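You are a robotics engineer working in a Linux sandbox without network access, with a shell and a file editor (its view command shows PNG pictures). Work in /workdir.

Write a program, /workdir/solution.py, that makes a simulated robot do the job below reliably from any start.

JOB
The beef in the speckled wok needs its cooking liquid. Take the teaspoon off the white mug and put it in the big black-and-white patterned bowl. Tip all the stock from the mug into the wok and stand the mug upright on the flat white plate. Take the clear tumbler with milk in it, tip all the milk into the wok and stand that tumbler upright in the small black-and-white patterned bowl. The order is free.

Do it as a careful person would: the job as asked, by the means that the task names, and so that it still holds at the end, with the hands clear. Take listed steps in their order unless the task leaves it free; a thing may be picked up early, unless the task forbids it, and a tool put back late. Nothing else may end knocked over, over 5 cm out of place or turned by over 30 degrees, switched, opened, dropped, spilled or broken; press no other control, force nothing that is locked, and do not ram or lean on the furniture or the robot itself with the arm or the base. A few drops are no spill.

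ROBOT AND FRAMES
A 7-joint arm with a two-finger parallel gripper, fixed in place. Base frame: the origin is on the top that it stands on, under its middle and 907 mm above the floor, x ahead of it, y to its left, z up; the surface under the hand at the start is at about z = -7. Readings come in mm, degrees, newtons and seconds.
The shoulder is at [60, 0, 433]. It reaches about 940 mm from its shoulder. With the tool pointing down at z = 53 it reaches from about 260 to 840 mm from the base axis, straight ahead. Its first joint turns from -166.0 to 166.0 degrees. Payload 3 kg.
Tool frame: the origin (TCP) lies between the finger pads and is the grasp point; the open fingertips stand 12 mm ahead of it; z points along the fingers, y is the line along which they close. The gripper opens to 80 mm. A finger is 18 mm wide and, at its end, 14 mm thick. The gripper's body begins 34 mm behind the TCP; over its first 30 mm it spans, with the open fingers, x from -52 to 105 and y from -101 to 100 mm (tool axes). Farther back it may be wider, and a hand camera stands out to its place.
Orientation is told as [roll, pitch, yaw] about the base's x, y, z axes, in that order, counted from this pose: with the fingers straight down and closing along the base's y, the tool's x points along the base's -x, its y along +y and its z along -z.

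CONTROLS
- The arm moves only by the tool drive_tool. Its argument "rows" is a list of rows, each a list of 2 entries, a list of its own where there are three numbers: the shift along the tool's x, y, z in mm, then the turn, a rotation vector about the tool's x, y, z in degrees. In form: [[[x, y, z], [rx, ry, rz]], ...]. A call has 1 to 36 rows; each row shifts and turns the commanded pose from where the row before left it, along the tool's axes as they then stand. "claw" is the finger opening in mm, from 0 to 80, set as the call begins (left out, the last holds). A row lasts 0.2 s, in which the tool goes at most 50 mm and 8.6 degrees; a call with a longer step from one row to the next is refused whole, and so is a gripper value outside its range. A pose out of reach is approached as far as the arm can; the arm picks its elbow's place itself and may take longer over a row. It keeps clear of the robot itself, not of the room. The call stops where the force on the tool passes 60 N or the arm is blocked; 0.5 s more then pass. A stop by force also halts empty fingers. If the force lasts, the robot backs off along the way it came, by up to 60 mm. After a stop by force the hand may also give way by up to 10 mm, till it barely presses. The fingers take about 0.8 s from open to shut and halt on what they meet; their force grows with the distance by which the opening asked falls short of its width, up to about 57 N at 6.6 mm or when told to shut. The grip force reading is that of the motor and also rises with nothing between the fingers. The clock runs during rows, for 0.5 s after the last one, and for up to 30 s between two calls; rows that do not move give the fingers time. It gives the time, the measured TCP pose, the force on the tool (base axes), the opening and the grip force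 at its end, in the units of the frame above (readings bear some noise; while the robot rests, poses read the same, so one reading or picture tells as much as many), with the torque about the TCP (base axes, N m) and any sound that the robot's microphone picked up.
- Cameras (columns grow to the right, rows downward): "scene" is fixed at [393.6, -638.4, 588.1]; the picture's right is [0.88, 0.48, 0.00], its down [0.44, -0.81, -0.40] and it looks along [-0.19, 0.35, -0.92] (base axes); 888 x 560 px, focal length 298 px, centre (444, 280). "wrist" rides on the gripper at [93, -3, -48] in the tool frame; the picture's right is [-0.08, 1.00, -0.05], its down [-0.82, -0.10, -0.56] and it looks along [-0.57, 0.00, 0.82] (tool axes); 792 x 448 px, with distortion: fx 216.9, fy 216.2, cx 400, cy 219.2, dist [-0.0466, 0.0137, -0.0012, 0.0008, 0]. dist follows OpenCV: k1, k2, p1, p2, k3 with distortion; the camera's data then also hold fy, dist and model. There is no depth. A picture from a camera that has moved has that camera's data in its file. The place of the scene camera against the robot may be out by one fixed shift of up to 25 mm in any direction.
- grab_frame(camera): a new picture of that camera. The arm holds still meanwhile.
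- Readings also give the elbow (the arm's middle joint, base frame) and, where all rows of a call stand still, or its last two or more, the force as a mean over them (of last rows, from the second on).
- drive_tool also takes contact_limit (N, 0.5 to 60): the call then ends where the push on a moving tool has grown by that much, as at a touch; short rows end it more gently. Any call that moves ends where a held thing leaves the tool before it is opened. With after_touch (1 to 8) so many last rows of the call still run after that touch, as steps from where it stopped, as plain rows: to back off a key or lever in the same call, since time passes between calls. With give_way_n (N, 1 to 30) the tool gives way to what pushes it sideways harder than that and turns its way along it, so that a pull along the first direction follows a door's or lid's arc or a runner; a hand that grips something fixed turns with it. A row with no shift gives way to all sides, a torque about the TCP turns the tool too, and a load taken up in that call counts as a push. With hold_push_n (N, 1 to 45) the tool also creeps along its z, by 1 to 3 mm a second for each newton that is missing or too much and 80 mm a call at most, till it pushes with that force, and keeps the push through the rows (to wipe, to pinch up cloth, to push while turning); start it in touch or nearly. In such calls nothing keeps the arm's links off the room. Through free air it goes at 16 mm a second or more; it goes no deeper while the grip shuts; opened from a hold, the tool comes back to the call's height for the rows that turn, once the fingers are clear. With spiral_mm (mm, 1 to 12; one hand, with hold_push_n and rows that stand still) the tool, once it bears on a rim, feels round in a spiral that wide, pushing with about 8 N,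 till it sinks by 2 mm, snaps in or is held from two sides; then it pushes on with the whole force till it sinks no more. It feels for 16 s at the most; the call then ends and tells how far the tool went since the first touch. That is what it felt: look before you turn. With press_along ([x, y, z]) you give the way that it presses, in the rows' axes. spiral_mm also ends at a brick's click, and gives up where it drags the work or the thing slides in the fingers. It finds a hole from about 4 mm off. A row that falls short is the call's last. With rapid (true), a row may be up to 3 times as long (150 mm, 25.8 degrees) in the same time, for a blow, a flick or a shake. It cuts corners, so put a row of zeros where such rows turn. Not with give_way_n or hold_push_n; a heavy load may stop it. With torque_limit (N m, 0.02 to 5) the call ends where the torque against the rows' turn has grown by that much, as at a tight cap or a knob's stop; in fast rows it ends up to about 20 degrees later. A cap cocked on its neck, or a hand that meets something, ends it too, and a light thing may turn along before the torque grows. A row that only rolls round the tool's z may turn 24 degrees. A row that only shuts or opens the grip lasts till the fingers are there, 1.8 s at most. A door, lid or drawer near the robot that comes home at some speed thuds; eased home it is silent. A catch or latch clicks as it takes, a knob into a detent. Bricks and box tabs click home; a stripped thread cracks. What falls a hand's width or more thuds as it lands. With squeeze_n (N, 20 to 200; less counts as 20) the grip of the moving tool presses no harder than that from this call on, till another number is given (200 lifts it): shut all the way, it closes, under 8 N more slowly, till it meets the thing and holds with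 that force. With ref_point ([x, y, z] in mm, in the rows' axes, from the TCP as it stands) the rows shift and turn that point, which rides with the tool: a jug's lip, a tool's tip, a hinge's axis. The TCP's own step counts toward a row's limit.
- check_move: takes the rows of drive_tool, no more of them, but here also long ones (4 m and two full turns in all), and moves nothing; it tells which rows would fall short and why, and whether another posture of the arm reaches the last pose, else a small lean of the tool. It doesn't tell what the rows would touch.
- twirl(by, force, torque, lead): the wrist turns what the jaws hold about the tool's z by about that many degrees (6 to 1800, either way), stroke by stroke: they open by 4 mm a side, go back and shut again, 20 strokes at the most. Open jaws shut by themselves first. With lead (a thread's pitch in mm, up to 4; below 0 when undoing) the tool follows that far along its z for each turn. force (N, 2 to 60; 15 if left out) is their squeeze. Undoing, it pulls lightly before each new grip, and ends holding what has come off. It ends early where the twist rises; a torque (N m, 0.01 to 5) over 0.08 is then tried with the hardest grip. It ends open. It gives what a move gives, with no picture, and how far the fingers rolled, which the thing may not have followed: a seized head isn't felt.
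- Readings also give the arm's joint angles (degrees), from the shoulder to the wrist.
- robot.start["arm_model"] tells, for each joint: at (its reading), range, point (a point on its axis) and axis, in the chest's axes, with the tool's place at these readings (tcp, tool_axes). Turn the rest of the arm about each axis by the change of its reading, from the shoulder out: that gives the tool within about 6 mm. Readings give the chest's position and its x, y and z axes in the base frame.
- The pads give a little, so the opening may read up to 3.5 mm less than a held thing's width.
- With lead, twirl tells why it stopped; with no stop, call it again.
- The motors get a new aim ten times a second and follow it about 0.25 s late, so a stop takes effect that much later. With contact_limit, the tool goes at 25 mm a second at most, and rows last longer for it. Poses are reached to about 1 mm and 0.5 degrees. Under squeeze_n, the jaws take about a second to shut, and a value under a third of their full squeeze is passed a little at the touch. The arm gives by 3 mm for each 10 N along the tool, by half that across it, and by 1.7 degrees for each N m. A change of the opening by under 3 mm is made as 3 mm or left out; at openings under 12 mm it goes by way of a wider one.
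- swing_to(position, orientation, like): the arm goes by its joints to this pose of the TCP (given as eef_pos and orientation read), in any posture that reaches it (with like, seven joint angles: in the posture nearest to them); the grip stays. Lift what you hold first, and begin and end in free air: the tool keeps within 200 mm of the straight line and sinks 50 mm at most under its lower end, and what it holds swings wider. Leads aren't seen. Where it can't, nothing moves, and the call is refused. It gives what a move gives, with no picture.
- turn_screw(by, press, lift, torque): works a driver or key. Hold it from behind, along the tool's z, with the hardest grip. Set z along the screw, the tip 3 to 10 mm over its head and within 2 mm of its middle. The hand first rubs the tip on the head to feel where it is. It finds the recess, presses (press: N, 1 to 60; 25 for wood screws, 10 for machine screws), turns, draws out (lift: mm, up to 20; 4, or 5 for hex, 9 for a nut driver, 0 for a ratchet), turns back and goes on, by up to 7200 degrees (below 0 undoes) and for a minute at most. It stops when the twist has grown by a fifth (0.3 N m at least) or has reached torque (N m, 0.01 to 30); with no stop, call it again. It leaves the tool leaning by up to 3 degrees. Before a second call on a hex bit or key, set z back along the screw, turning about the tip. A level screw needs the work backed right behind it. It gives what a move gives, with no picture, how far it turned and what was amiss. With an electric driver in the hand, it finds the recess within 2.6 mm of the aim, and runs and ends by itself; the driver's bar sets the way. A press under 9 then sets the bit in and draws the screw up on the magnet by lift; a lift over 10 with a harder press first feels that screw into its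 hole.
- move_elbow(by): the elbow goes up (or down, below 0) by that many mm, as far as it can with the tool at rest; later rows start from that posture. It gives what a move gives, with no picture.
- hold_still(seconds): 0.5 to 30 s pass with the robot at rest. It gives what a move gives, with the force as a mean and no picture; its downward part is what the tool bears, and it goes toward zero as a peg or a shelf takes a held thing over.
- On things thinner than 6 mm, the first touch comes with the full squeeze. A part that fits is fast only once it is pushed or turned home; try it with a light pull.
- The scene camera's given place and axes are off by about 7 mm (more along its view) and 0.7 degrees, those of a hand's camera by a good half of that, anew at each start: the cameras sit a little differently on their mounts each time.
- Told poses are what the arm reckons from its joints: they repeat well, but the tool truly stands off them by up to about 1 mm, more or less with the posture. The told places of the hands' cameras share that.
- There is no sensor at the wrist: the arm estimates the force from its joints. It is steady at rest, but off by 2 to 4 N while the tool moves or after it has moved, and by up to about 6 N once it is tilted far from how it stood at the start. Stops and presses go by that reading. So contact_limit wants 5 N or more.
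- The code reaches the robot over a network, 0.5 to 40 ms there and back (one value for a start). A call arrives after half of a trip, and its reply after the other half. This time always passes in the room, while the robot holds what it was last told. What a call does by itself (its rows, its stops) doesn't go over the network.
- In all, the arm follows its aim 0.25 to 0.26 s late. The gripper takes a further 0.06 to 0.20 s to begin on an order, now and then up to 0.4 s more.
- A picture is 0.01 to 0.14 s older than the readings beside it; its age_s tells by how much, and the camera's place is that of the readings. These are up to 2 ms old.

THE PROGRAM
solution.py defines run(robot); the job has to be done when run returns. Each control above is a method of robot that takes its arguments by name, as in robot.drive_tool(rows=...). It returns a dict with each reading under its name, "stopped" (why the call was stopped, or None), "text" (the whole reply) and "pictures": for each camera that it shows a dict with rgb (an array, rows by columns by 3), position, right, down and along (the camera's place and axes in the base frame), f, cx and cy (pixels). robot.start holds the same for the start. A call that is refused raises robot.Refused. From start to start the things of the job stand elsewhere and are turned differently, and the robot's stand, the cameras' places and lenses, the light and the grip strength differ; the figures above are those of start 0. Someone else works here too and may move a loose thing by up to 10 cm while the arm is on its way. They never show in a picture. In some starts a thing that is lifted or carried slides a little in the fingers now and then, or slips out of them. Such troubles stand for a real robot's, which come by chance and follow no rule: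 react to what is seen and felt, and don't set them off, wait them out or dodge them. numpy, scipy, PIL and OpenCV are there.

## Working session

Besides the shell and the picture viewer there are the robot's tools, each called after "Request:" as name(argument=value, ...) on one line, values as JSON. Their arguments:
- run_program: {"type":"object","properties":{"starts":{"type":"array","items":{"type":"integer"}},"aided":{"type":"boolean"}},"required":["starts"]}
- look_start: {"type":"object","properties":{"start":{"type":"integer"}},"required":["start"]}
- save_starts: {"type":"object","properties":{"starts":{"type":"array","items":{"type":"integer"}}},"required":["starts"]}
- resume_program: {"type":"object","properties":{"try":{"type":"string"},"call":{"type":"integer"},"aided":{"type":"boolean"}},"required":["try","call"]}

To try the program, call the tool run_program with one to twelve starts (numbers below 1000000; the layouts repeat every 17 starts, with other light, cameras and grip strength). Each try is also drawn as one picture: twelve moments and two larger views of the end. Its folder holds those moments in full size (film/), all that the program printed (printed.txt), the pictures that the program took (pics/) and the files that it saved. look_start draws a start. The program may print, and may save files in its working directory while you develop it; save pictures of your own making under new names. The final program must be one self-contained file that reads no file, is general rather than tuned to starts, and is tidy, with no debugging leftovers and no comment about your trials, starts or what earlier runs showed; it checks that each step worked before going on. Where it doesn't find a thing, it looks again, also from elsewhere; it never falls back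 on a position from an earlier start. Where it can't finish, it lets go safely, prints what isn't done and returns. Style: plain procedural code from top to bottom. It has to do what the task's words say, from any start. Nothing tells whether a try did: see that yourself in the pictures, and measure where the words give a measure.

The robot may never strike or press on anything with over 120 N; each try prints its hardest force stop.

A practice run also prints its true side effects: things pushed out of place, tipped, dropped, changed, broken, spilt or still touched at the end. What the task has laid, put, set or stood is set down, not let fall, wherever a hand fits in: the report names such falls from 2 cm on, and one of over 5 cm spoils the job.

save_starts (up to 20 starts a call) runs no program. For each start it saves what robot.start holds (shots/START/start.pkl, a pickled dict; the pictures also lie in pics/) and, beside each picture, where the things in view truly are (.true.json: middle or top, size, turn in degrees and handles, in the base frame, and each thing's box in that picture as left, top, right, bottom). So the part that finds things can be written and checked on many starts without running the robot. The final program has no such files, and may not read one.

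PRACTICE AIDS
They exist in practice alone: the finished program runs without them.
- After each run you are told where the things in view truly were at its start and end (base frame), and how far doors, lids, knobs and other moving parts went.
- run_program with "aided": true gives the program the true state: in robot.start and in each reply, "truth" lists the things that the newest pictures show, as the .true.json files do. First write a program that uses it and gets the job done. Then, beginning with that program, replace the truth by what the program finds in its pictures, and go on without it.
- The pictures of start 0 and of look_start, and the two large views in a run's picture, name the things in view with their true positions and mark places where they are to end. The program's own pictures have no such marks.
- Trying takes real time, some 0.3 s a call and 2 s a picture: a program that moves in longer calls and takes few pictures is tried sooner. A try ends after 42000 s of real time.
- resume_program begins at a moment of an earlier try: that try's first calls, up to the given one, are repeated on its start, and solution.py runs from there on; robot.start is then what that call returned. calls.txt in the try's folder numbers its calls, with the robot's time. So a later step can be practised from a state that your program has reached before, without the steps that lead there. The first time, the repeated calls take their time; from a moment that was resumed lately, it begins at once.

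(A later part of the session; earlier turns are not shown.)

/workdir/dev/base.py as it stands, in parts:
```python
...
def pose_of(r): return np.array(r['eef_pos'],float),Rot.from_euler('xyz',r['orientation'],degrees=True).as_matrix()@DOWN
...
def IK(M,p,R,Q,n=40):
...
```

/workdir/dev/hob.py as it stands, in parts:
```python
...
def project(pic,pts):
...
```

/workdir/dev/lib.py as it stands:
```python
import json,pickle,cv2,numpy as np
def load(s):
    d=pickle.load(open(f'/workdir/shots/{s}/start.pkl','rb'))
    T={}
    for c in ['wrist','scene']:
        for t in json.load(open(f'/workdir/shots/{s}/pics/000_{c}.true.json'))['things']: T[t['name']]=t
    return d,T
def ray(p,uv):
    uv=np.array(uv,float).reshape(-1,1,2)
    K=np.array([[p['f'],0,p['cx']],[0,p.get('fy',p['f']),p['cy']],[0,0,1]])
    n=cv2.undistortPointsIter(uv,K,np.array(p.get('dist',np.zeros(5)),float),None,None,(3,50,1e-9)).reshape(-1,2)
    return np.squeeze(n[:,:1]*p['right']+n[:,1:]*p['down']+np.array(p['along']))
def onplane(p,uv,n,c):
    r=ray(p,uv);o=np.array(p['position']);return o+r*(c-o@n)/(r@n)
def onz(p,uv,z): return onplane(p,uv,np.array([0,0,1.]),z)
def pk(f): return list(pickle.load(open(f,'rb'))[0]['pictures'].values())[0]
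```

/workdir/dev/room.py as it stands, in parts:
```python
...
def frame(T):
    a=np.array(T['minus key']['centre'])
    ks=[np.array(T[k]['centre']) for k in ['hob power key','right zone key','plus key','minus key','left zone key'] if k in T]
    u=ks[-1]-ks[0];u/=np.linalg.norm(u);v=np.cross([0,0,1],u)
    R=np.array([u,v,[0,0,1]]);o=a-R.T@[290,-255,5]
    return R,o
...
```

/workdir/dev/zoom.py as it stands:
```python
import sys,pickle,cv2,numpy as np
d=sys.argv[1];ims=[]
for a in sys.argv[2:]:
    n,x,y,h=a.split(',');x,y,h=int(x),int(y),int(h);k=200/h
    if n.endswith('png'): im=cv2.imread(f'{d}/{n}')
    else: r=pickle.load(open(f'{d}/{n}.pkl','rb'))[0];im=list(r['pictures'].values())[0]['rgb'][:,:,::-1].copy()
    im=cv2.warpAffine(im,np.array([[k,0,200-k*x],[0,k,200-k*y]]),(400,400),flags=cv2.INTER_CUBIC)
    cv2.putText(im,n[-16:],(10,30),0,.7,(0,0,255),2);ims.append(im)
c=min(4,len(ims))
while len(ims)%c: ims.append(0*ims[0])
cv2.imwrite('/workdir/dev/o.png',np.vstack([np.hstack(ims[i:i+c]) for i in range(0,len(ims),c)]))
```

Request:
resume_program(try="005_start0", call=39, aided=true)

```text
start 0: the program ran to its end; ended at 50 s after 11 calls; force stops 0; side effects: glass is still touched; picture: runs/007_start0/film.png
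truly, at the start (base frame, mm): teaspoon middle [276.0, -766.0, 94.0], turned 115.0 degrees; serving bowl middle [655.0, -615.0, 35.0], turned 143.0 degrees; mug middle [268.0, -750.0, 40.0], turned 115.0 degrees; speckled wok middle [33.0, -566.0, 51.0], turned 72.0 degrees; side plate middle [460.0, -744.0, 3.0], turned 126.0 degrees; tumbler middle [344.0, -621.0, 39.0], turned 131.0 degrees; cereal bowl middle [389.0, -397.0, 22.0], turned 136.0 degrees
truly, at the end (base frame, mm): teaspoon middle [276.0, -766.0, 94.0], turned 115.0 degrees; serving bowl middle [655.0, -615.0, 35.0], turned 143.0 degrees; mug middle [268.0, -750.0, 40.0], turned 115.0 degrees; speckled wok middle [33.0, -566.0, 51.0], turned 72.0 degrees; side plate middle [460.0, -744.0, 3.0], turned 126.0 degrees; tumbler middle [85.0, -679.0, 182.0], turned 6.0 degrees; cereal bowl middle [389.0, -397.0, 22.0], turned 136.0 degrees; beef chunk middle [18.0, -719.0, 32.0], turned -22.0 degrees; shallot slice middle [63.0, -687.0, 26.0], turned 145.0 degrees; beef chunk middle [78.0, -716.0, 27.0], turned 23.0 degrees; garlic slice middle [47.0, -683.0, 26.0], turned 62.0 degrees; shallot slice middle [69.0, -672.0, 25.0], turned -179.0 degrees; garlic slice middle [16.0, -709.0, 26.0], turned -178.0 degrees; beef chunk middle [43.0, -745.0, 25.0], turned 16.0 degrees; beef chunk middle [102.0, -683.0, 26.0], turned 52.0 degrees; beef chunk middle [58.0, -707.0, 17.0], turned 104.0 degrees
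go t=39.0 [  15.8 -674.5  177.8] err [ 0.1  0.  -0.5] [ 0.  -0.3  0.1] q [-98.3  58.6 -15.3  94.9 111.9  98.7  28.4] F [-0.3, 0.4, -4.5] [0.2, -0.32, 0.04] op 4.8 56.6 None 
40.7 None
42.5 None
44.4 None
46.2 None
go t=49.7 [  55.6 -702.6  213.3] err [-0.5  0.2 -0.8] [-0.3  0.1 -0.4] q [-54.8  58.5 -49.7  80.6  42.5  67.1 103.1] F [-0.1, 2.7, -1.8] [-0.24, -0.08, -0.01] op 4.8 57.2 None
```

```bash
cd /workdir; python3 dev/zoom.py $(ls -d runs/* | tail -1) ra,350,340,80 rb,350,340,80 rc,350,340,80 rd,350,340,80 rend,340,220,100 ../006_start0/rend,340,220,100
```

```text
(no output)
```

View /workdir/dev/o.png

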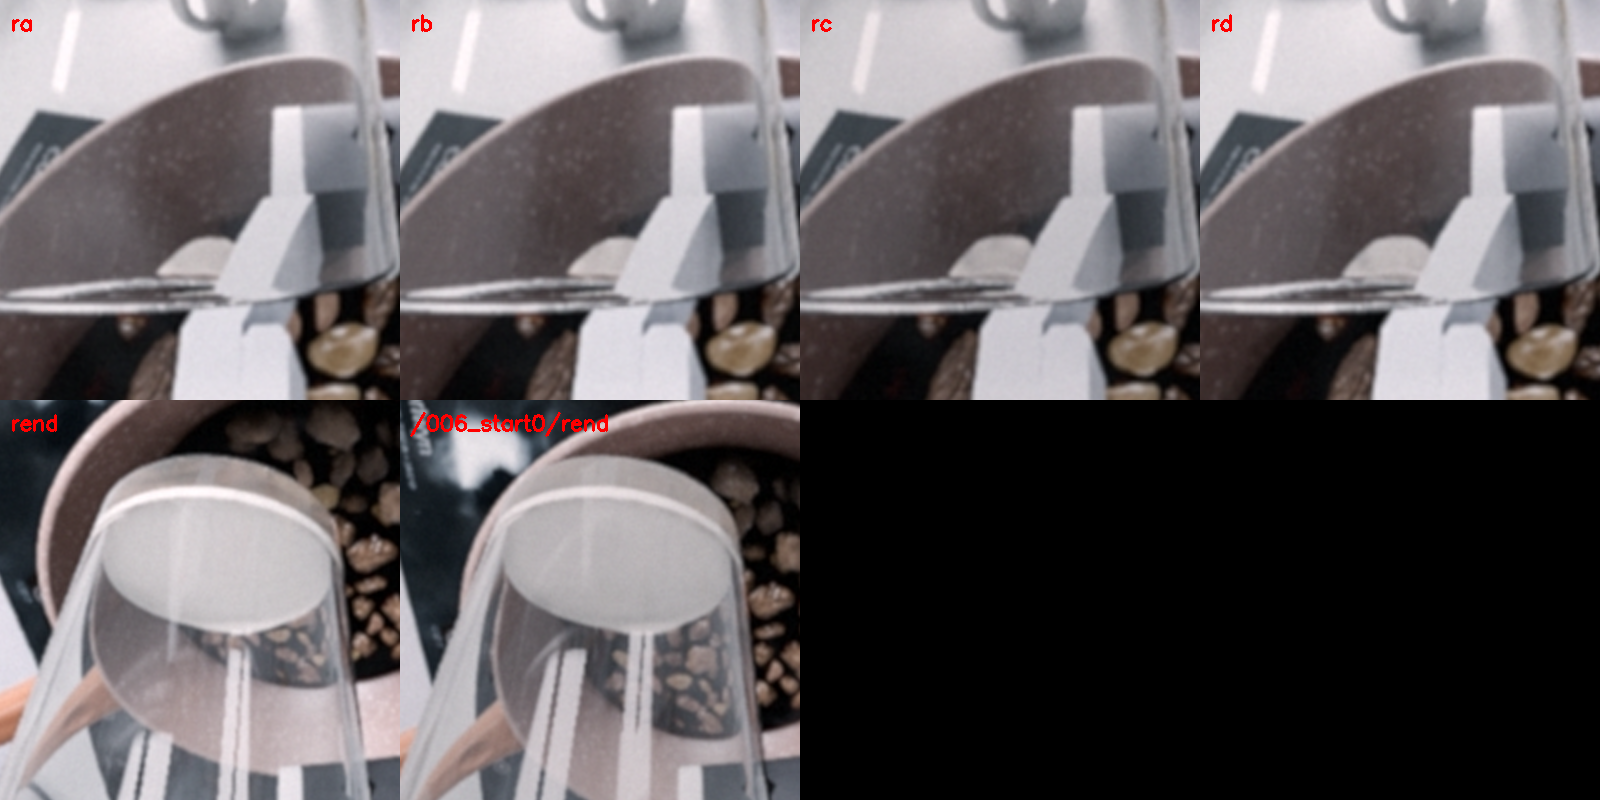

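```bash
cd /workdir/dev
cat > t3.py <<'E'
from hob import *
ims=[]
for s in (0,1,2,3):
    d,T=load(s);p=d['pictures']['wrist'];a,R=pose_of(d)
    print(R.T@(p['position']-a),np.round(R.T@p['along']*100),np.round(R.T@p['right']*100),p['f'],p['cx'],p['cy'])
    for sg in(-1,1):
        P=np.array([[x,sg*y,z] for x in(-9,9) for y in(40,54) for z in(-6,12)])@R.T+a
        uv,_=project(p,P);c=uv.mean(0);k=5
        A=np.array([[k,0,200-k*c[0]],[0,k,200-k*c[1]]]);im=cv2.warpAffine(p['rgb'][:,:,::-1],A,(400,400),flags=cv2.INTER_CUBIC)
        for x in (uv-.5)@A[:,:2].T+A[:,2]: cv2.circle(im,tuple(int(v) for v in x.round()),3,(0,0,255),-1)
        ims.append(im)
cv2.imwrite('o.png',np.vstack([np.hstack(ims[:4]),np.hstack(ims[4:])]))
E
python3 t3.py
```

```text
[ 93.5  -2.4 -48.6] [-57.  -0.  82.] [ -8. 100.  -5.] 216.9 400.0 219.2
[ 95.5  -1.6 -51.5] [-57.  -4.  82.] [ -2. 100.   3.] 256.5 382.7 232.2
[ 90.1  -1.6 -49.6] [-57.   4.  82.] [ -3. 100.  -7.] 248.3 397.0 233.0
[ 88.   -1.7 -49.7] [-49.   2.  87.] [  1. 100.  -2.] 225.8 385.9 226.8
```

View /workdir/dev/o.png

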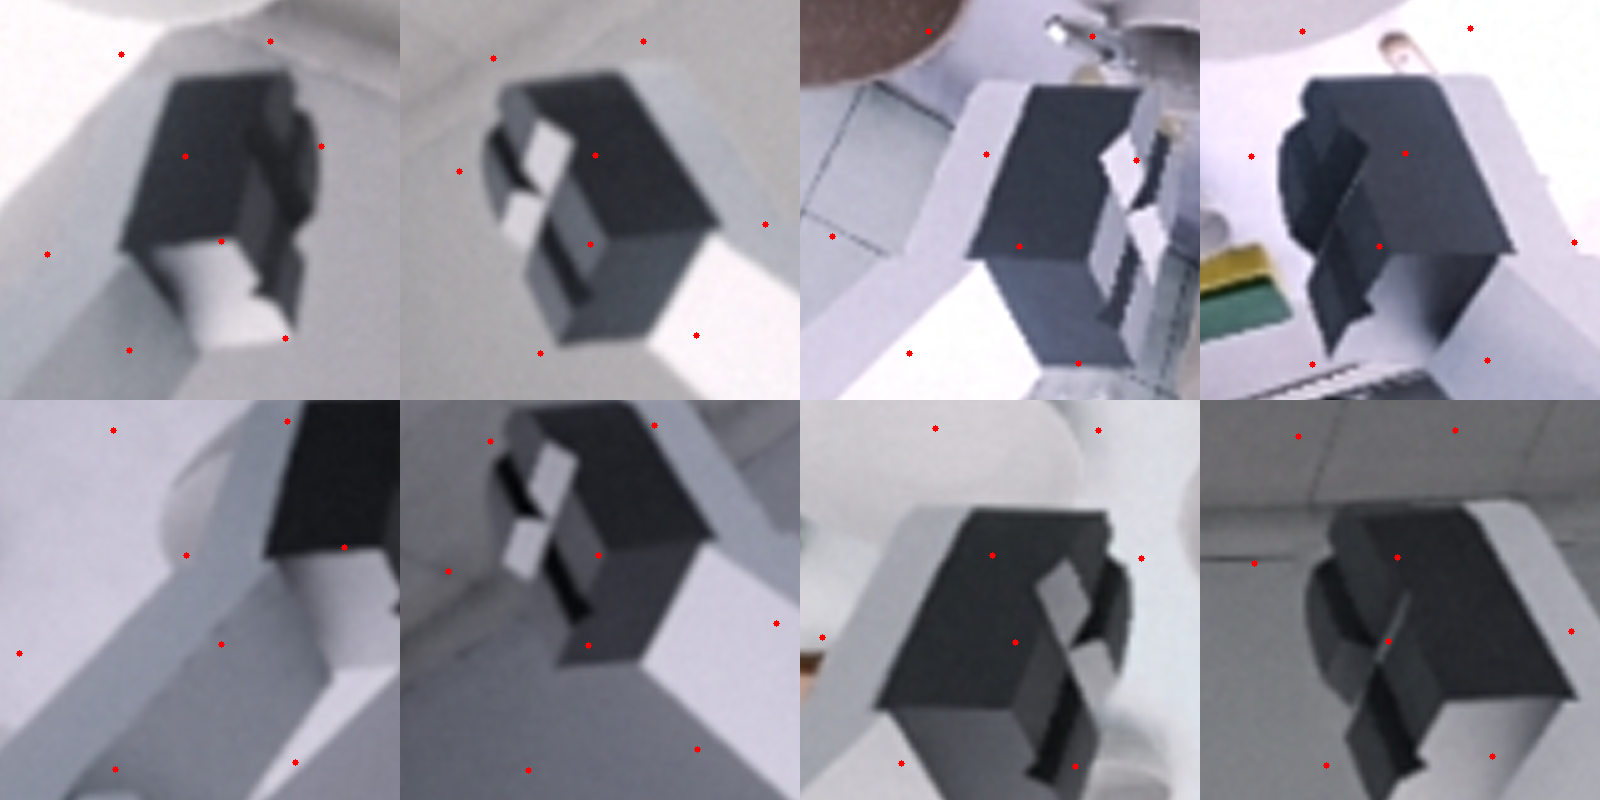

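Request:
save_starts(starts=[20,21,22,23,24,25,26,27,28,29,30,31,32,33,34,35,36,37,38,39])

```text
shots/20: start.pkl, pics/000_scene.true.json, pics/000_wrist.true.json
shots/21: start.pkl, pics/000_scene.true.json, pics/000_wrist.true.json
shots/22: start.pkl, pics/000_scene.true.json, pics/000_wrist.true.json
shots/23: start.pkl, pics/000_scene.true.json, pics/000_wrist.true.json
shots/24: start.pkl, pics/000_scene.true.json, pics/000_wrist.true.json
shots/25: start.pkl, pics/000_scene.true.json, pics/000_wrist.true.json
shots/26: start.pkl, pics/000_scene.true.json, pics/000_wrist.true.json
shots/27: start.pkl, pics/000_scene.true.json, pics/000_wrist.true.json
shots/28: start.pkl, pics/000_scene.true.json, pics/000_wrist.true.json
shots/29: start.pkl, pics/000_scene.true.json, pics/000_wrist.true.json
shots/30: start.pkl, pics/000_scene.true.json, pics/000_wrist.true.json
shots/31: start.pkl, pics/000_scene.true.json, pics/000_wrist.true.json
shots/32: start.pkl, pics/000_scene.true.json, pics/000_wrist.true.json
shots/33: start.pkl, pics/000_scene.true.json, pics/000_wrist.true.json
shots/34: start.pkl, pics/000_scene.true.json, pics/000_wrist.true.json
shots/35: start.pkl, pics/000_scene.true.json, pics/000_wrist.true.json
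shots/36: start.pkl, pics/000_scene.true.json, pics/000_wrist.true.json
shots/37: start.pkl, pics/000_scene.true.json, pics/000_wrist.true.json
shots/38: start.pkl, pics/000_scene.true.json, pics/000_wrist.true.json
shots/39: start.pkl, pics/000_scene.true.json, pics/000_wrist.true.json
```

Request:
save_starts(starts=[40,41,42,43,44,45,46,47,48,49,50,51,52,53,54,55,56,57,58,59])

```text
shots/40: start.pkl, pics/000_scene.true.json, pics/000_wrist.true.json
shots/41: start.pkl, pics/000_scene.true.json, pics/000_wrist.true.json
shots/42: start.pkl, pics/000_scene.true.json, pics/000_wrist.true.json
shots/43: start.pkl, pics/000_scene.true.json, pics/000_wrist.true.json
shots/44: start.pkl, pics/000_scene.true.json, pics/000_wrist.true.json
shots/45: start.pkl, pics/000_scene.true.json, pics/000_wrist.true.json
shots/46: start.pkl, pics/000_scene.true.json, pics/000_wrist.true.json
shots/47: start.pkl, pics/000_scene.true.json, pics/000_wrist.true.json
shots/48: start.pkl, pics/000_scene.true.json, pics/000_wrist.true.json
shots/49: start.pkl, pics/000_scene.true.json, pics/000_wrist.true.json
shots/50: start.pkl, pics/000_scene.true.json, pics/000_wrist.true.json
shots/51: start.pkl, pics/000_scene.true.json, pics/000_wrist.true.json
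shots/52: start.pkl, pics/000_scene.true.json, pics/000_wrist.true.json
shots/53: start.pkl, pics/000_scene.true.json, pics/000_wrist.true.json
shots/54: start.pkl, pics/000_scene.true.json, pics/000_wrist.true.json
shots/55: start.pkl, pics/000_scene.true.json, pics/000_wrist.true.json
shots/56: start.pkl, pics/000_scene.true.json, pics/000_wrist.true.json
shots/57: start.pkl, pics/000_scene.true.json, pics/000_wrist.true.json
shots/58: start.pkl, pics/000_scene.true.json, pics/000_wrist.true.json
shots/59: start.pkl, pics/000_scene.true.json, pics/000_wrist.true.json
```

Request:
save_starts(starts=[60,61,62,63,64,65,66,67,68,69,70,71,72,73,74,75,76,77,78,79])

```text
shots/60: start.pkl, pics/000_scene.true.json, pics/000_wrist.true.json
shots/61: start.pkl, pics/000_scene.true.json, pics/000_wrist.true.json
shots/62: start.pkl, pics/000_scene.true.json, pics/000_wrist.true.json
shots/63: start.pkl, pics/000_scene.true.json, pics/000_wrist.true.json
shots/64: start.pkl, pics/000_scene.true.json, pics/000_wrist.true.json
shots/65: start.pkl, pics/000_scene.true.json, pics/000_wrist.true.json
shots/66: start.pkl, pics/000_scene.true.json, pics/000_wrist.true.json
shots/67: start.pkl, pics/000_scene.true.json, pics/000_wrist.true.json
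shots/68: start.pkl, pics/000_scene.true.json, pics/000_wrist.true.json
shots/69: start.pkl, pics/000_scene.true.json, pics/000_wrist.true.json
shots/70: start.pkl, pics/000_scene.true.json, pics/000_wrist.true.json
shots/71: start.pkl, pics/000_scene.true.json, pics/000_wrist.true.json
shots/72: start.pkl, pics/000_scene.true.json, pics/000_wrist.true.json
shots/73: start.pkl, pics/000_scene.true.json, pics/000_wrist.true.json
shots/74: start.pkl, pics/000_scene.true.json, pics/000_wrist.true.json
shots/75: start.pkl, pics/000_scene.true.json, pics/000_wrist.true.json
shots/76: start.pkl, pics/000_scene.true.json, pics/000_wrist.true.json
shots/77: start.pkl, pics/000_scene.true.json, pics/000_wrist.true.json
shots/78: start.pkl, pics/000_scene.true.json, pics/000_wrist.true.json
shots/79: start.pkl, pics/000_scene.true.json, pics/000_wrist.true.json
```

```bash
cd /workdir/dev && mkdir -p src && cat > src/a_head.py <<'E'
"""Put the teaspoon in the big bowl, then empty the tumbler and the mug into the wok and set them down.

Everything is found with the wrist camera, which is first calibrated on the finger pads. Cups are
pinched at the rim. Each move is rehearsed on a model of the arm, to keep it off the cooker hood,
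the wall and the things on the counter. Lengths are in mm and angles in degrees; a pose is a 4 x 4 matrix.
"""
from itertools import product
from types import SimpleNamespace

import cv2
import numpy as np
from scipy.optimize import least_squares
from scipy.spatial.transform import Rotation

X, Y, UP = np.eye(3)
FINGERS_DOWN = np.diag([-1.0, 1.0, -1.0])
STILL = [[0, 0, 0], [0, 0, 0]]

# Usual radius of each rim, and its height over the counter.
RIMS = {"wok": (142, 92), "big bowl": (104, 85), "plate": (99, 20), "small bowl": (63, 58),
        "mug": (37, 95), "tumbler": (38.5, 92)}
HOB_HALF = (302, 185)


class Trouble(Exception):
    """A step cannot go on."""


# ---------------------------------------------------------------- geometry

def turn(axis, angle):
    return Rotation.from_rotvec(np.asarray(axis, float) * angle, degrees=True).as_matrix()


def heading(angle):
    angle = np.radians(angle)
    return np.stack([np.cos(angle), np.sin(angle), 0 * angle], -1)


def bearing(vector):
    return np.degrees(np.arctan2(vector[1], vector[0]))


def wrap(angle):
    return (angle + 180) % 360 - 180


def length(vectors):
    return np.linalg.norm(vectors, axis=-1)


def grid(*axes):
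    return np.stack(np.meshgrid(*axes, indexing="ij"), -1).reshape(-1, len(axes)).astype(float)


def pose(position=(0, 0, 0), axes=np.eye(3)):
    result = np.eye(4)
    result[:3, :3], result[:3, 3] = axes, position
    return result


def placed(frame, points):
    return np.asarray(points, float) @ frame[:3, :3].T + frame[:3, 3]


def raised(frame, by):
    return pose(UP * by) @ frame


def tilt_of(frame):
    return np.degrees(np.arccos(np.clip(frame[2, 2], -1, 1)))


def leaning(direction, lean):
    """Tool axes whose fingers lean from straight down towards a direction, with the camera on top."""
    return turn(UP, direction) @ turn(Y, -lean) @ np.diag([1.0, -1.0, -1.0])


def tool_pose(reading):
    axes = Rotation.from_euler("xyz", reading["orientation"], degrees=True).as_matrix() @ FINGERS_DOWN
    return pose(reading["eef_pos"], axes)


E
cat > src/d_pic.py <<'E'
# ---------------------------------------------------------------- pictures

def project(pic, points):
    """Pixels of points, and which of them lie in the picture."""
    offset = np.asarray(points, float) - pic["position"]
    depth = offset @ pic["along"]
    x, y = (offset @ pic[axis] / np.maximum(depth, 1e-3) for axis in ("right", "down"))
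    r2 = np.minimum(x * x + y * y, 6)
    k1, k2, p1, p2, k3 = pic.get("dist", np.zeros(5))
    gain = 1 + r2 * (k1 + r2 * (k2 + r2 * k3))
    u = pic["f"] * (x * gain + 2 * p1 * x * y + p2 * (r2 + 2 * x * x)) + pic["cx"] - 0.5
    v = pic.get("fy", pic["f"]) * (y * gain + p1 * (r2 + 2 * y * y) + 2 * p2 * x * y) + pic["cy"] - 0.5
    rows, columns = pic["rgb"].shape[:2]
    inside = (depth > 5) & (r2 < 6) & (u > 1) & (u < columns - 2) & (v > 1) & (v < rows - 2)
    return np.clip(np.stack([u, v], -1), -3000, 3000), inside


def sample(pic, image, points):
    """Values of an image where points appear, and which of them lie in the picture."""
    pixels, inside = project(pic, points)
    table = pixels.reshape(-1, pixels.shape[-2], 2).astype(np.float32)
    values = cv2.remap(image, table, None, cv2.INTER_LINEAR, borderMode=cv2.BORDER_REPLICATE)
    return values.reshape(inside.shape + image.shape[2:]), inside


def brightness(pic, blur):
    """The picture in grey, where 1 is about as bright as the counter."""
    grey = cv2.GaussianBlur(pic["rgb"].astype(np.float32).mean(2), (0, 0), blur)
    return grey / np.float32(np.percentile(grey, 70))


def camera_shift(pics):
    """How far the wrist camera sits from its told place, in tool axes, from the dark sides of the pads."""
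    def match(shifts, gap):
        """Contrast across the pads' outer, front and back edges."""
        edge = np.vstack([grid([9], [9], np.linspace(-4, 10, 8)), grid([9], [3, 4.5, 6, 7.5], [12]),
                          grid([9], [3, 4.5, 6, 7.5], [-6])])
        outward = np.repeat([Y, UP, -UP], [8, 4, 4], 0)
        total = 0
        for pic, side in product(pics, (-1, 1)):
            shade = np.log(brightness(pic, gap) + 0.1)
            dark, light = (
                sample(pic, shade, placed(pic["tool"], (edge + outward * step + Y * pic["opening"] / 2)
                                          * [1, side, 1] - shifts[:, None]))[0] for step in (-gap, gap))
            contrast = np.clip(light - dark, -0.5, 1.0)
            edges = [contrast[:, part].mean(1) for part in (slice(0, 8), slice(8, 12), slice(12, 16))]
            total = total + np.sqrt(np.maximum(edges, 0)).T @ [2, 1, 0.7] - 3 * dark.std(1)
        return total / (2 * len(pics))

    best = np.zeros(3)
    for reach, step, gap in ((19.5, 1.5, 1.5), (3, 0.5, 0.8), (1, 0.2, 0.5)):
        shifts = best + grid(*[np.arange(-reach, reach + step / 2, step)] * 3)
        scores = match(shifts, gap)
        best = shifts[scores.argmax()]
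    return best, scores.max()


E
cat > t4.py <<'E'
from lib import *
exec(open('src/a_head.py').read()+open('src/d_pic.py').read())
np.set_printoptions(precision=1,suppress=True,linewidth=200)
ims=[];D=[]
for s in range(80):
    d,T=load(s);p=d['pictures']['wrist'];p['tool']=tool_pose(d);p['opening']=d['opening']
    sh,sc=camera_shift([p]);D.append([*sh,sc])
    row=[]
    for sg in(-1,1):
        P=grid([9],np.arange(-14,14,.35)+sg*46,np.arange(17,-11,-.35)).reshape(80,80,3).transpose(1,0,2)
        im=sample(p,p['rgb'],placed(p['tool'],P-sh))[0][:,:,::-1].copy()
        for y in(40,49):
            for z in(-6,12): cv2.circle(im,(round((sg*y-sg*46+14)/.35),round((17-z)/.35)),1,(0,0,255),-1)
        row.append(im)
    ims.append(np.hstack(row))
D=np.array(D);np.save('shifts.npy',D);print(D.mean(0),D.std(0),D.min(0),D.max(0),np.median(D,0))
cv2.imwrite('o.png',np.vstack([np.hstack(ims[i:i+10]) for i in range(0,80,10)]))
E
time python3 t4.py
```

```text
[-0.1 -0.5  2.3  1.6] [4.6 3.1 4.8 0.1] [-9.1 -7.7 -9.6  1.1] [19.  10.  11.4  1.9] [-0.7 -0.5  3.1  1.6]
real	0m12.352s
user	0m10.355s
sys	0m2.239s
```

View /workdir/dev/o.png

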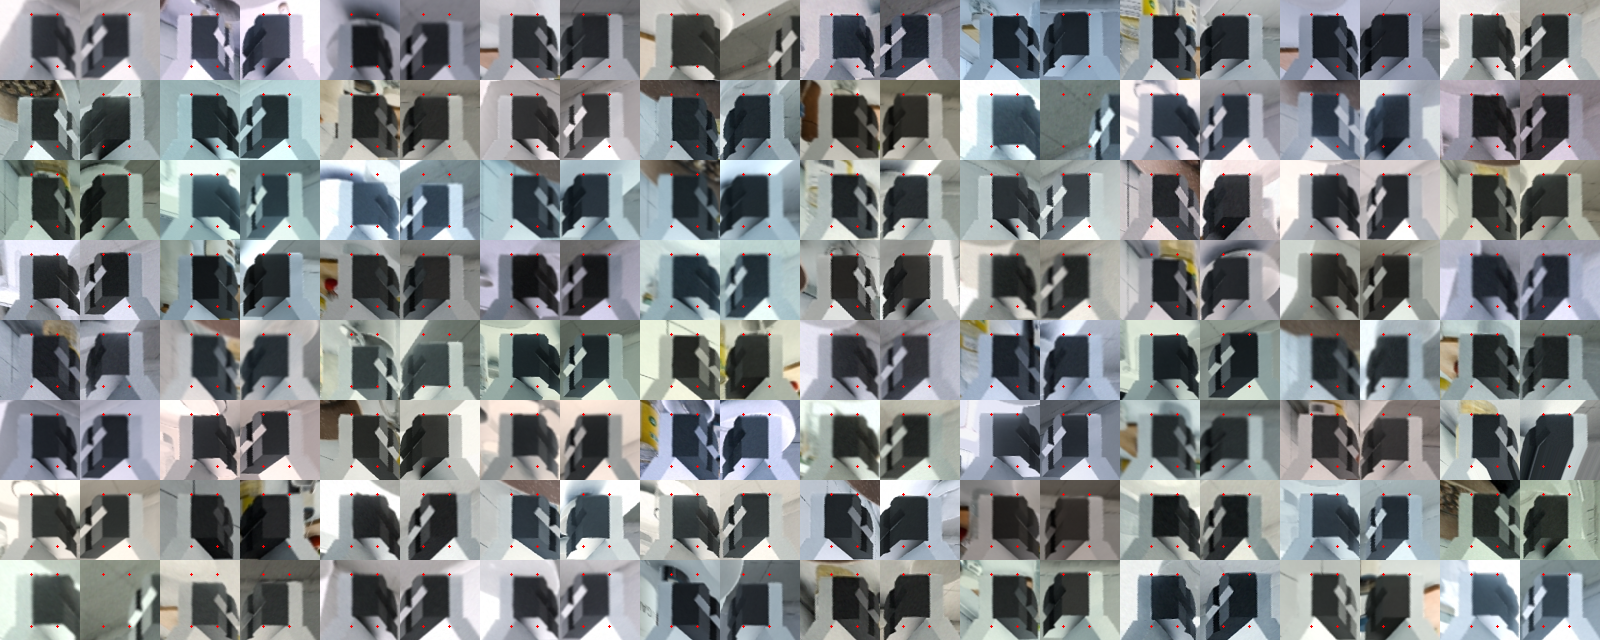

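```bash
cd /workdir/dev && python3 - <<'E'
s=open('src/d_pic.py').read()
i=s.index('def camera_shift')
s=s[:i]+'''def camera_shift(pics):
    """How far the wrist camera sits from its told place, in tool axes, from the dark sides of the pads."""
    edge = np.vstack([grid([9], [9], np.linspace(-4.5, 7.5, 6)), grid([9], np.linspace(3, 7.5, 6), [9.3]),
                      grid([9], np.linspace(3, 7.5, 6), [-6.5])])
    outward = np.repeat([Y, UP, -UP], 6, 0)
    finger = np.vstack([grid([9], [11, 12.5], [-6, -2, 2, 6]), [[9, 13, -9], [9, 14.5, -12], [9, 16, -15]]])

    def match(pic, side, shifts, gap):
        shade = np.log(brightness(pic, gap) + 0.1)
        dark, around, white = (
            sample(pic, shade, placed(pic["tool"], (points + Y * pic["opening"] / 2) * [1, side, 1]
                                      - shifts[:, None]))[0]
            for points in (edge - outward * gap, edge + outward * gap, finger))
        contrast = np.clip(around - dark, -0.5, 1.2).reshape(-1, 3, 6).mean(2)
        return (np.sqrt(np.maximum(contrast, 0)) @ [1.5, 1, 0.7] + np.minimum(white.mean(1) - dark.mean(1), 0.8)
                - 2 * dark.std(1) - 3 * white.std(1))

    best = np.zeros(3)
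    for reach, step, gap in ((19.5, 1.5, 1.5), (3, 0.5, 0.9), (1, 0.2, 0.7)):
        shifts = best + grid(*[np.arange(-reach, reach + step / 2, step)] * 3)
        scores = np.mean([match(pic, side, shifts, gap) for pic, side in product(pics, (-1, 1))], 0)
        best = shifts[scores.argmax()]
    return best, scores.max()


'''
open('src/d_pic.py','w').write(s)
E
cat >> t4.py <<'E'
acc=[]
for s in range(80):
    d,T=load(s);p=d['pictures']['wrist'];P=grid([9],np.arange(-80,80,.1),np.arange(15,-25,-.1)).reshape(1600,400,3).transpose(1,0,2)
    acc.append(sample(p,brightness(p,.3),placed(tool_pose(d),P-D[s,:3]))[0])
m=cv2.cvtColor(np.clip(np.median(acc,0)*250,0,255).astype(np.uint8),8)
for y,z in [(40,9.3),(49,9.3),(49,-6.5),(40,-6.5),(51,6),(52.5,-6),(53,-9),(54.5,-12),(56,-15)]:
    for sg in(-1,1): cv2.circle(m,(round((sg*y+80)*10),round((15-z)*10)),2,(0,0,255),-1)
cv2.imwrite('o.png',np.vstack([cv2.imread('o.png'),m]))
E
time python3 t4.py
```

```text
[-0.5 -1.   0.1  3.1] [3.4 2.4 4.2 0.3] [ -9.   -7.5 -12.5   2.4] [5.7 4.  8.2 3.7] [-0.6 -1.   0.5  3.2]
real	0m19.225s
user	0m16.288s
sys	0m3.436s
```

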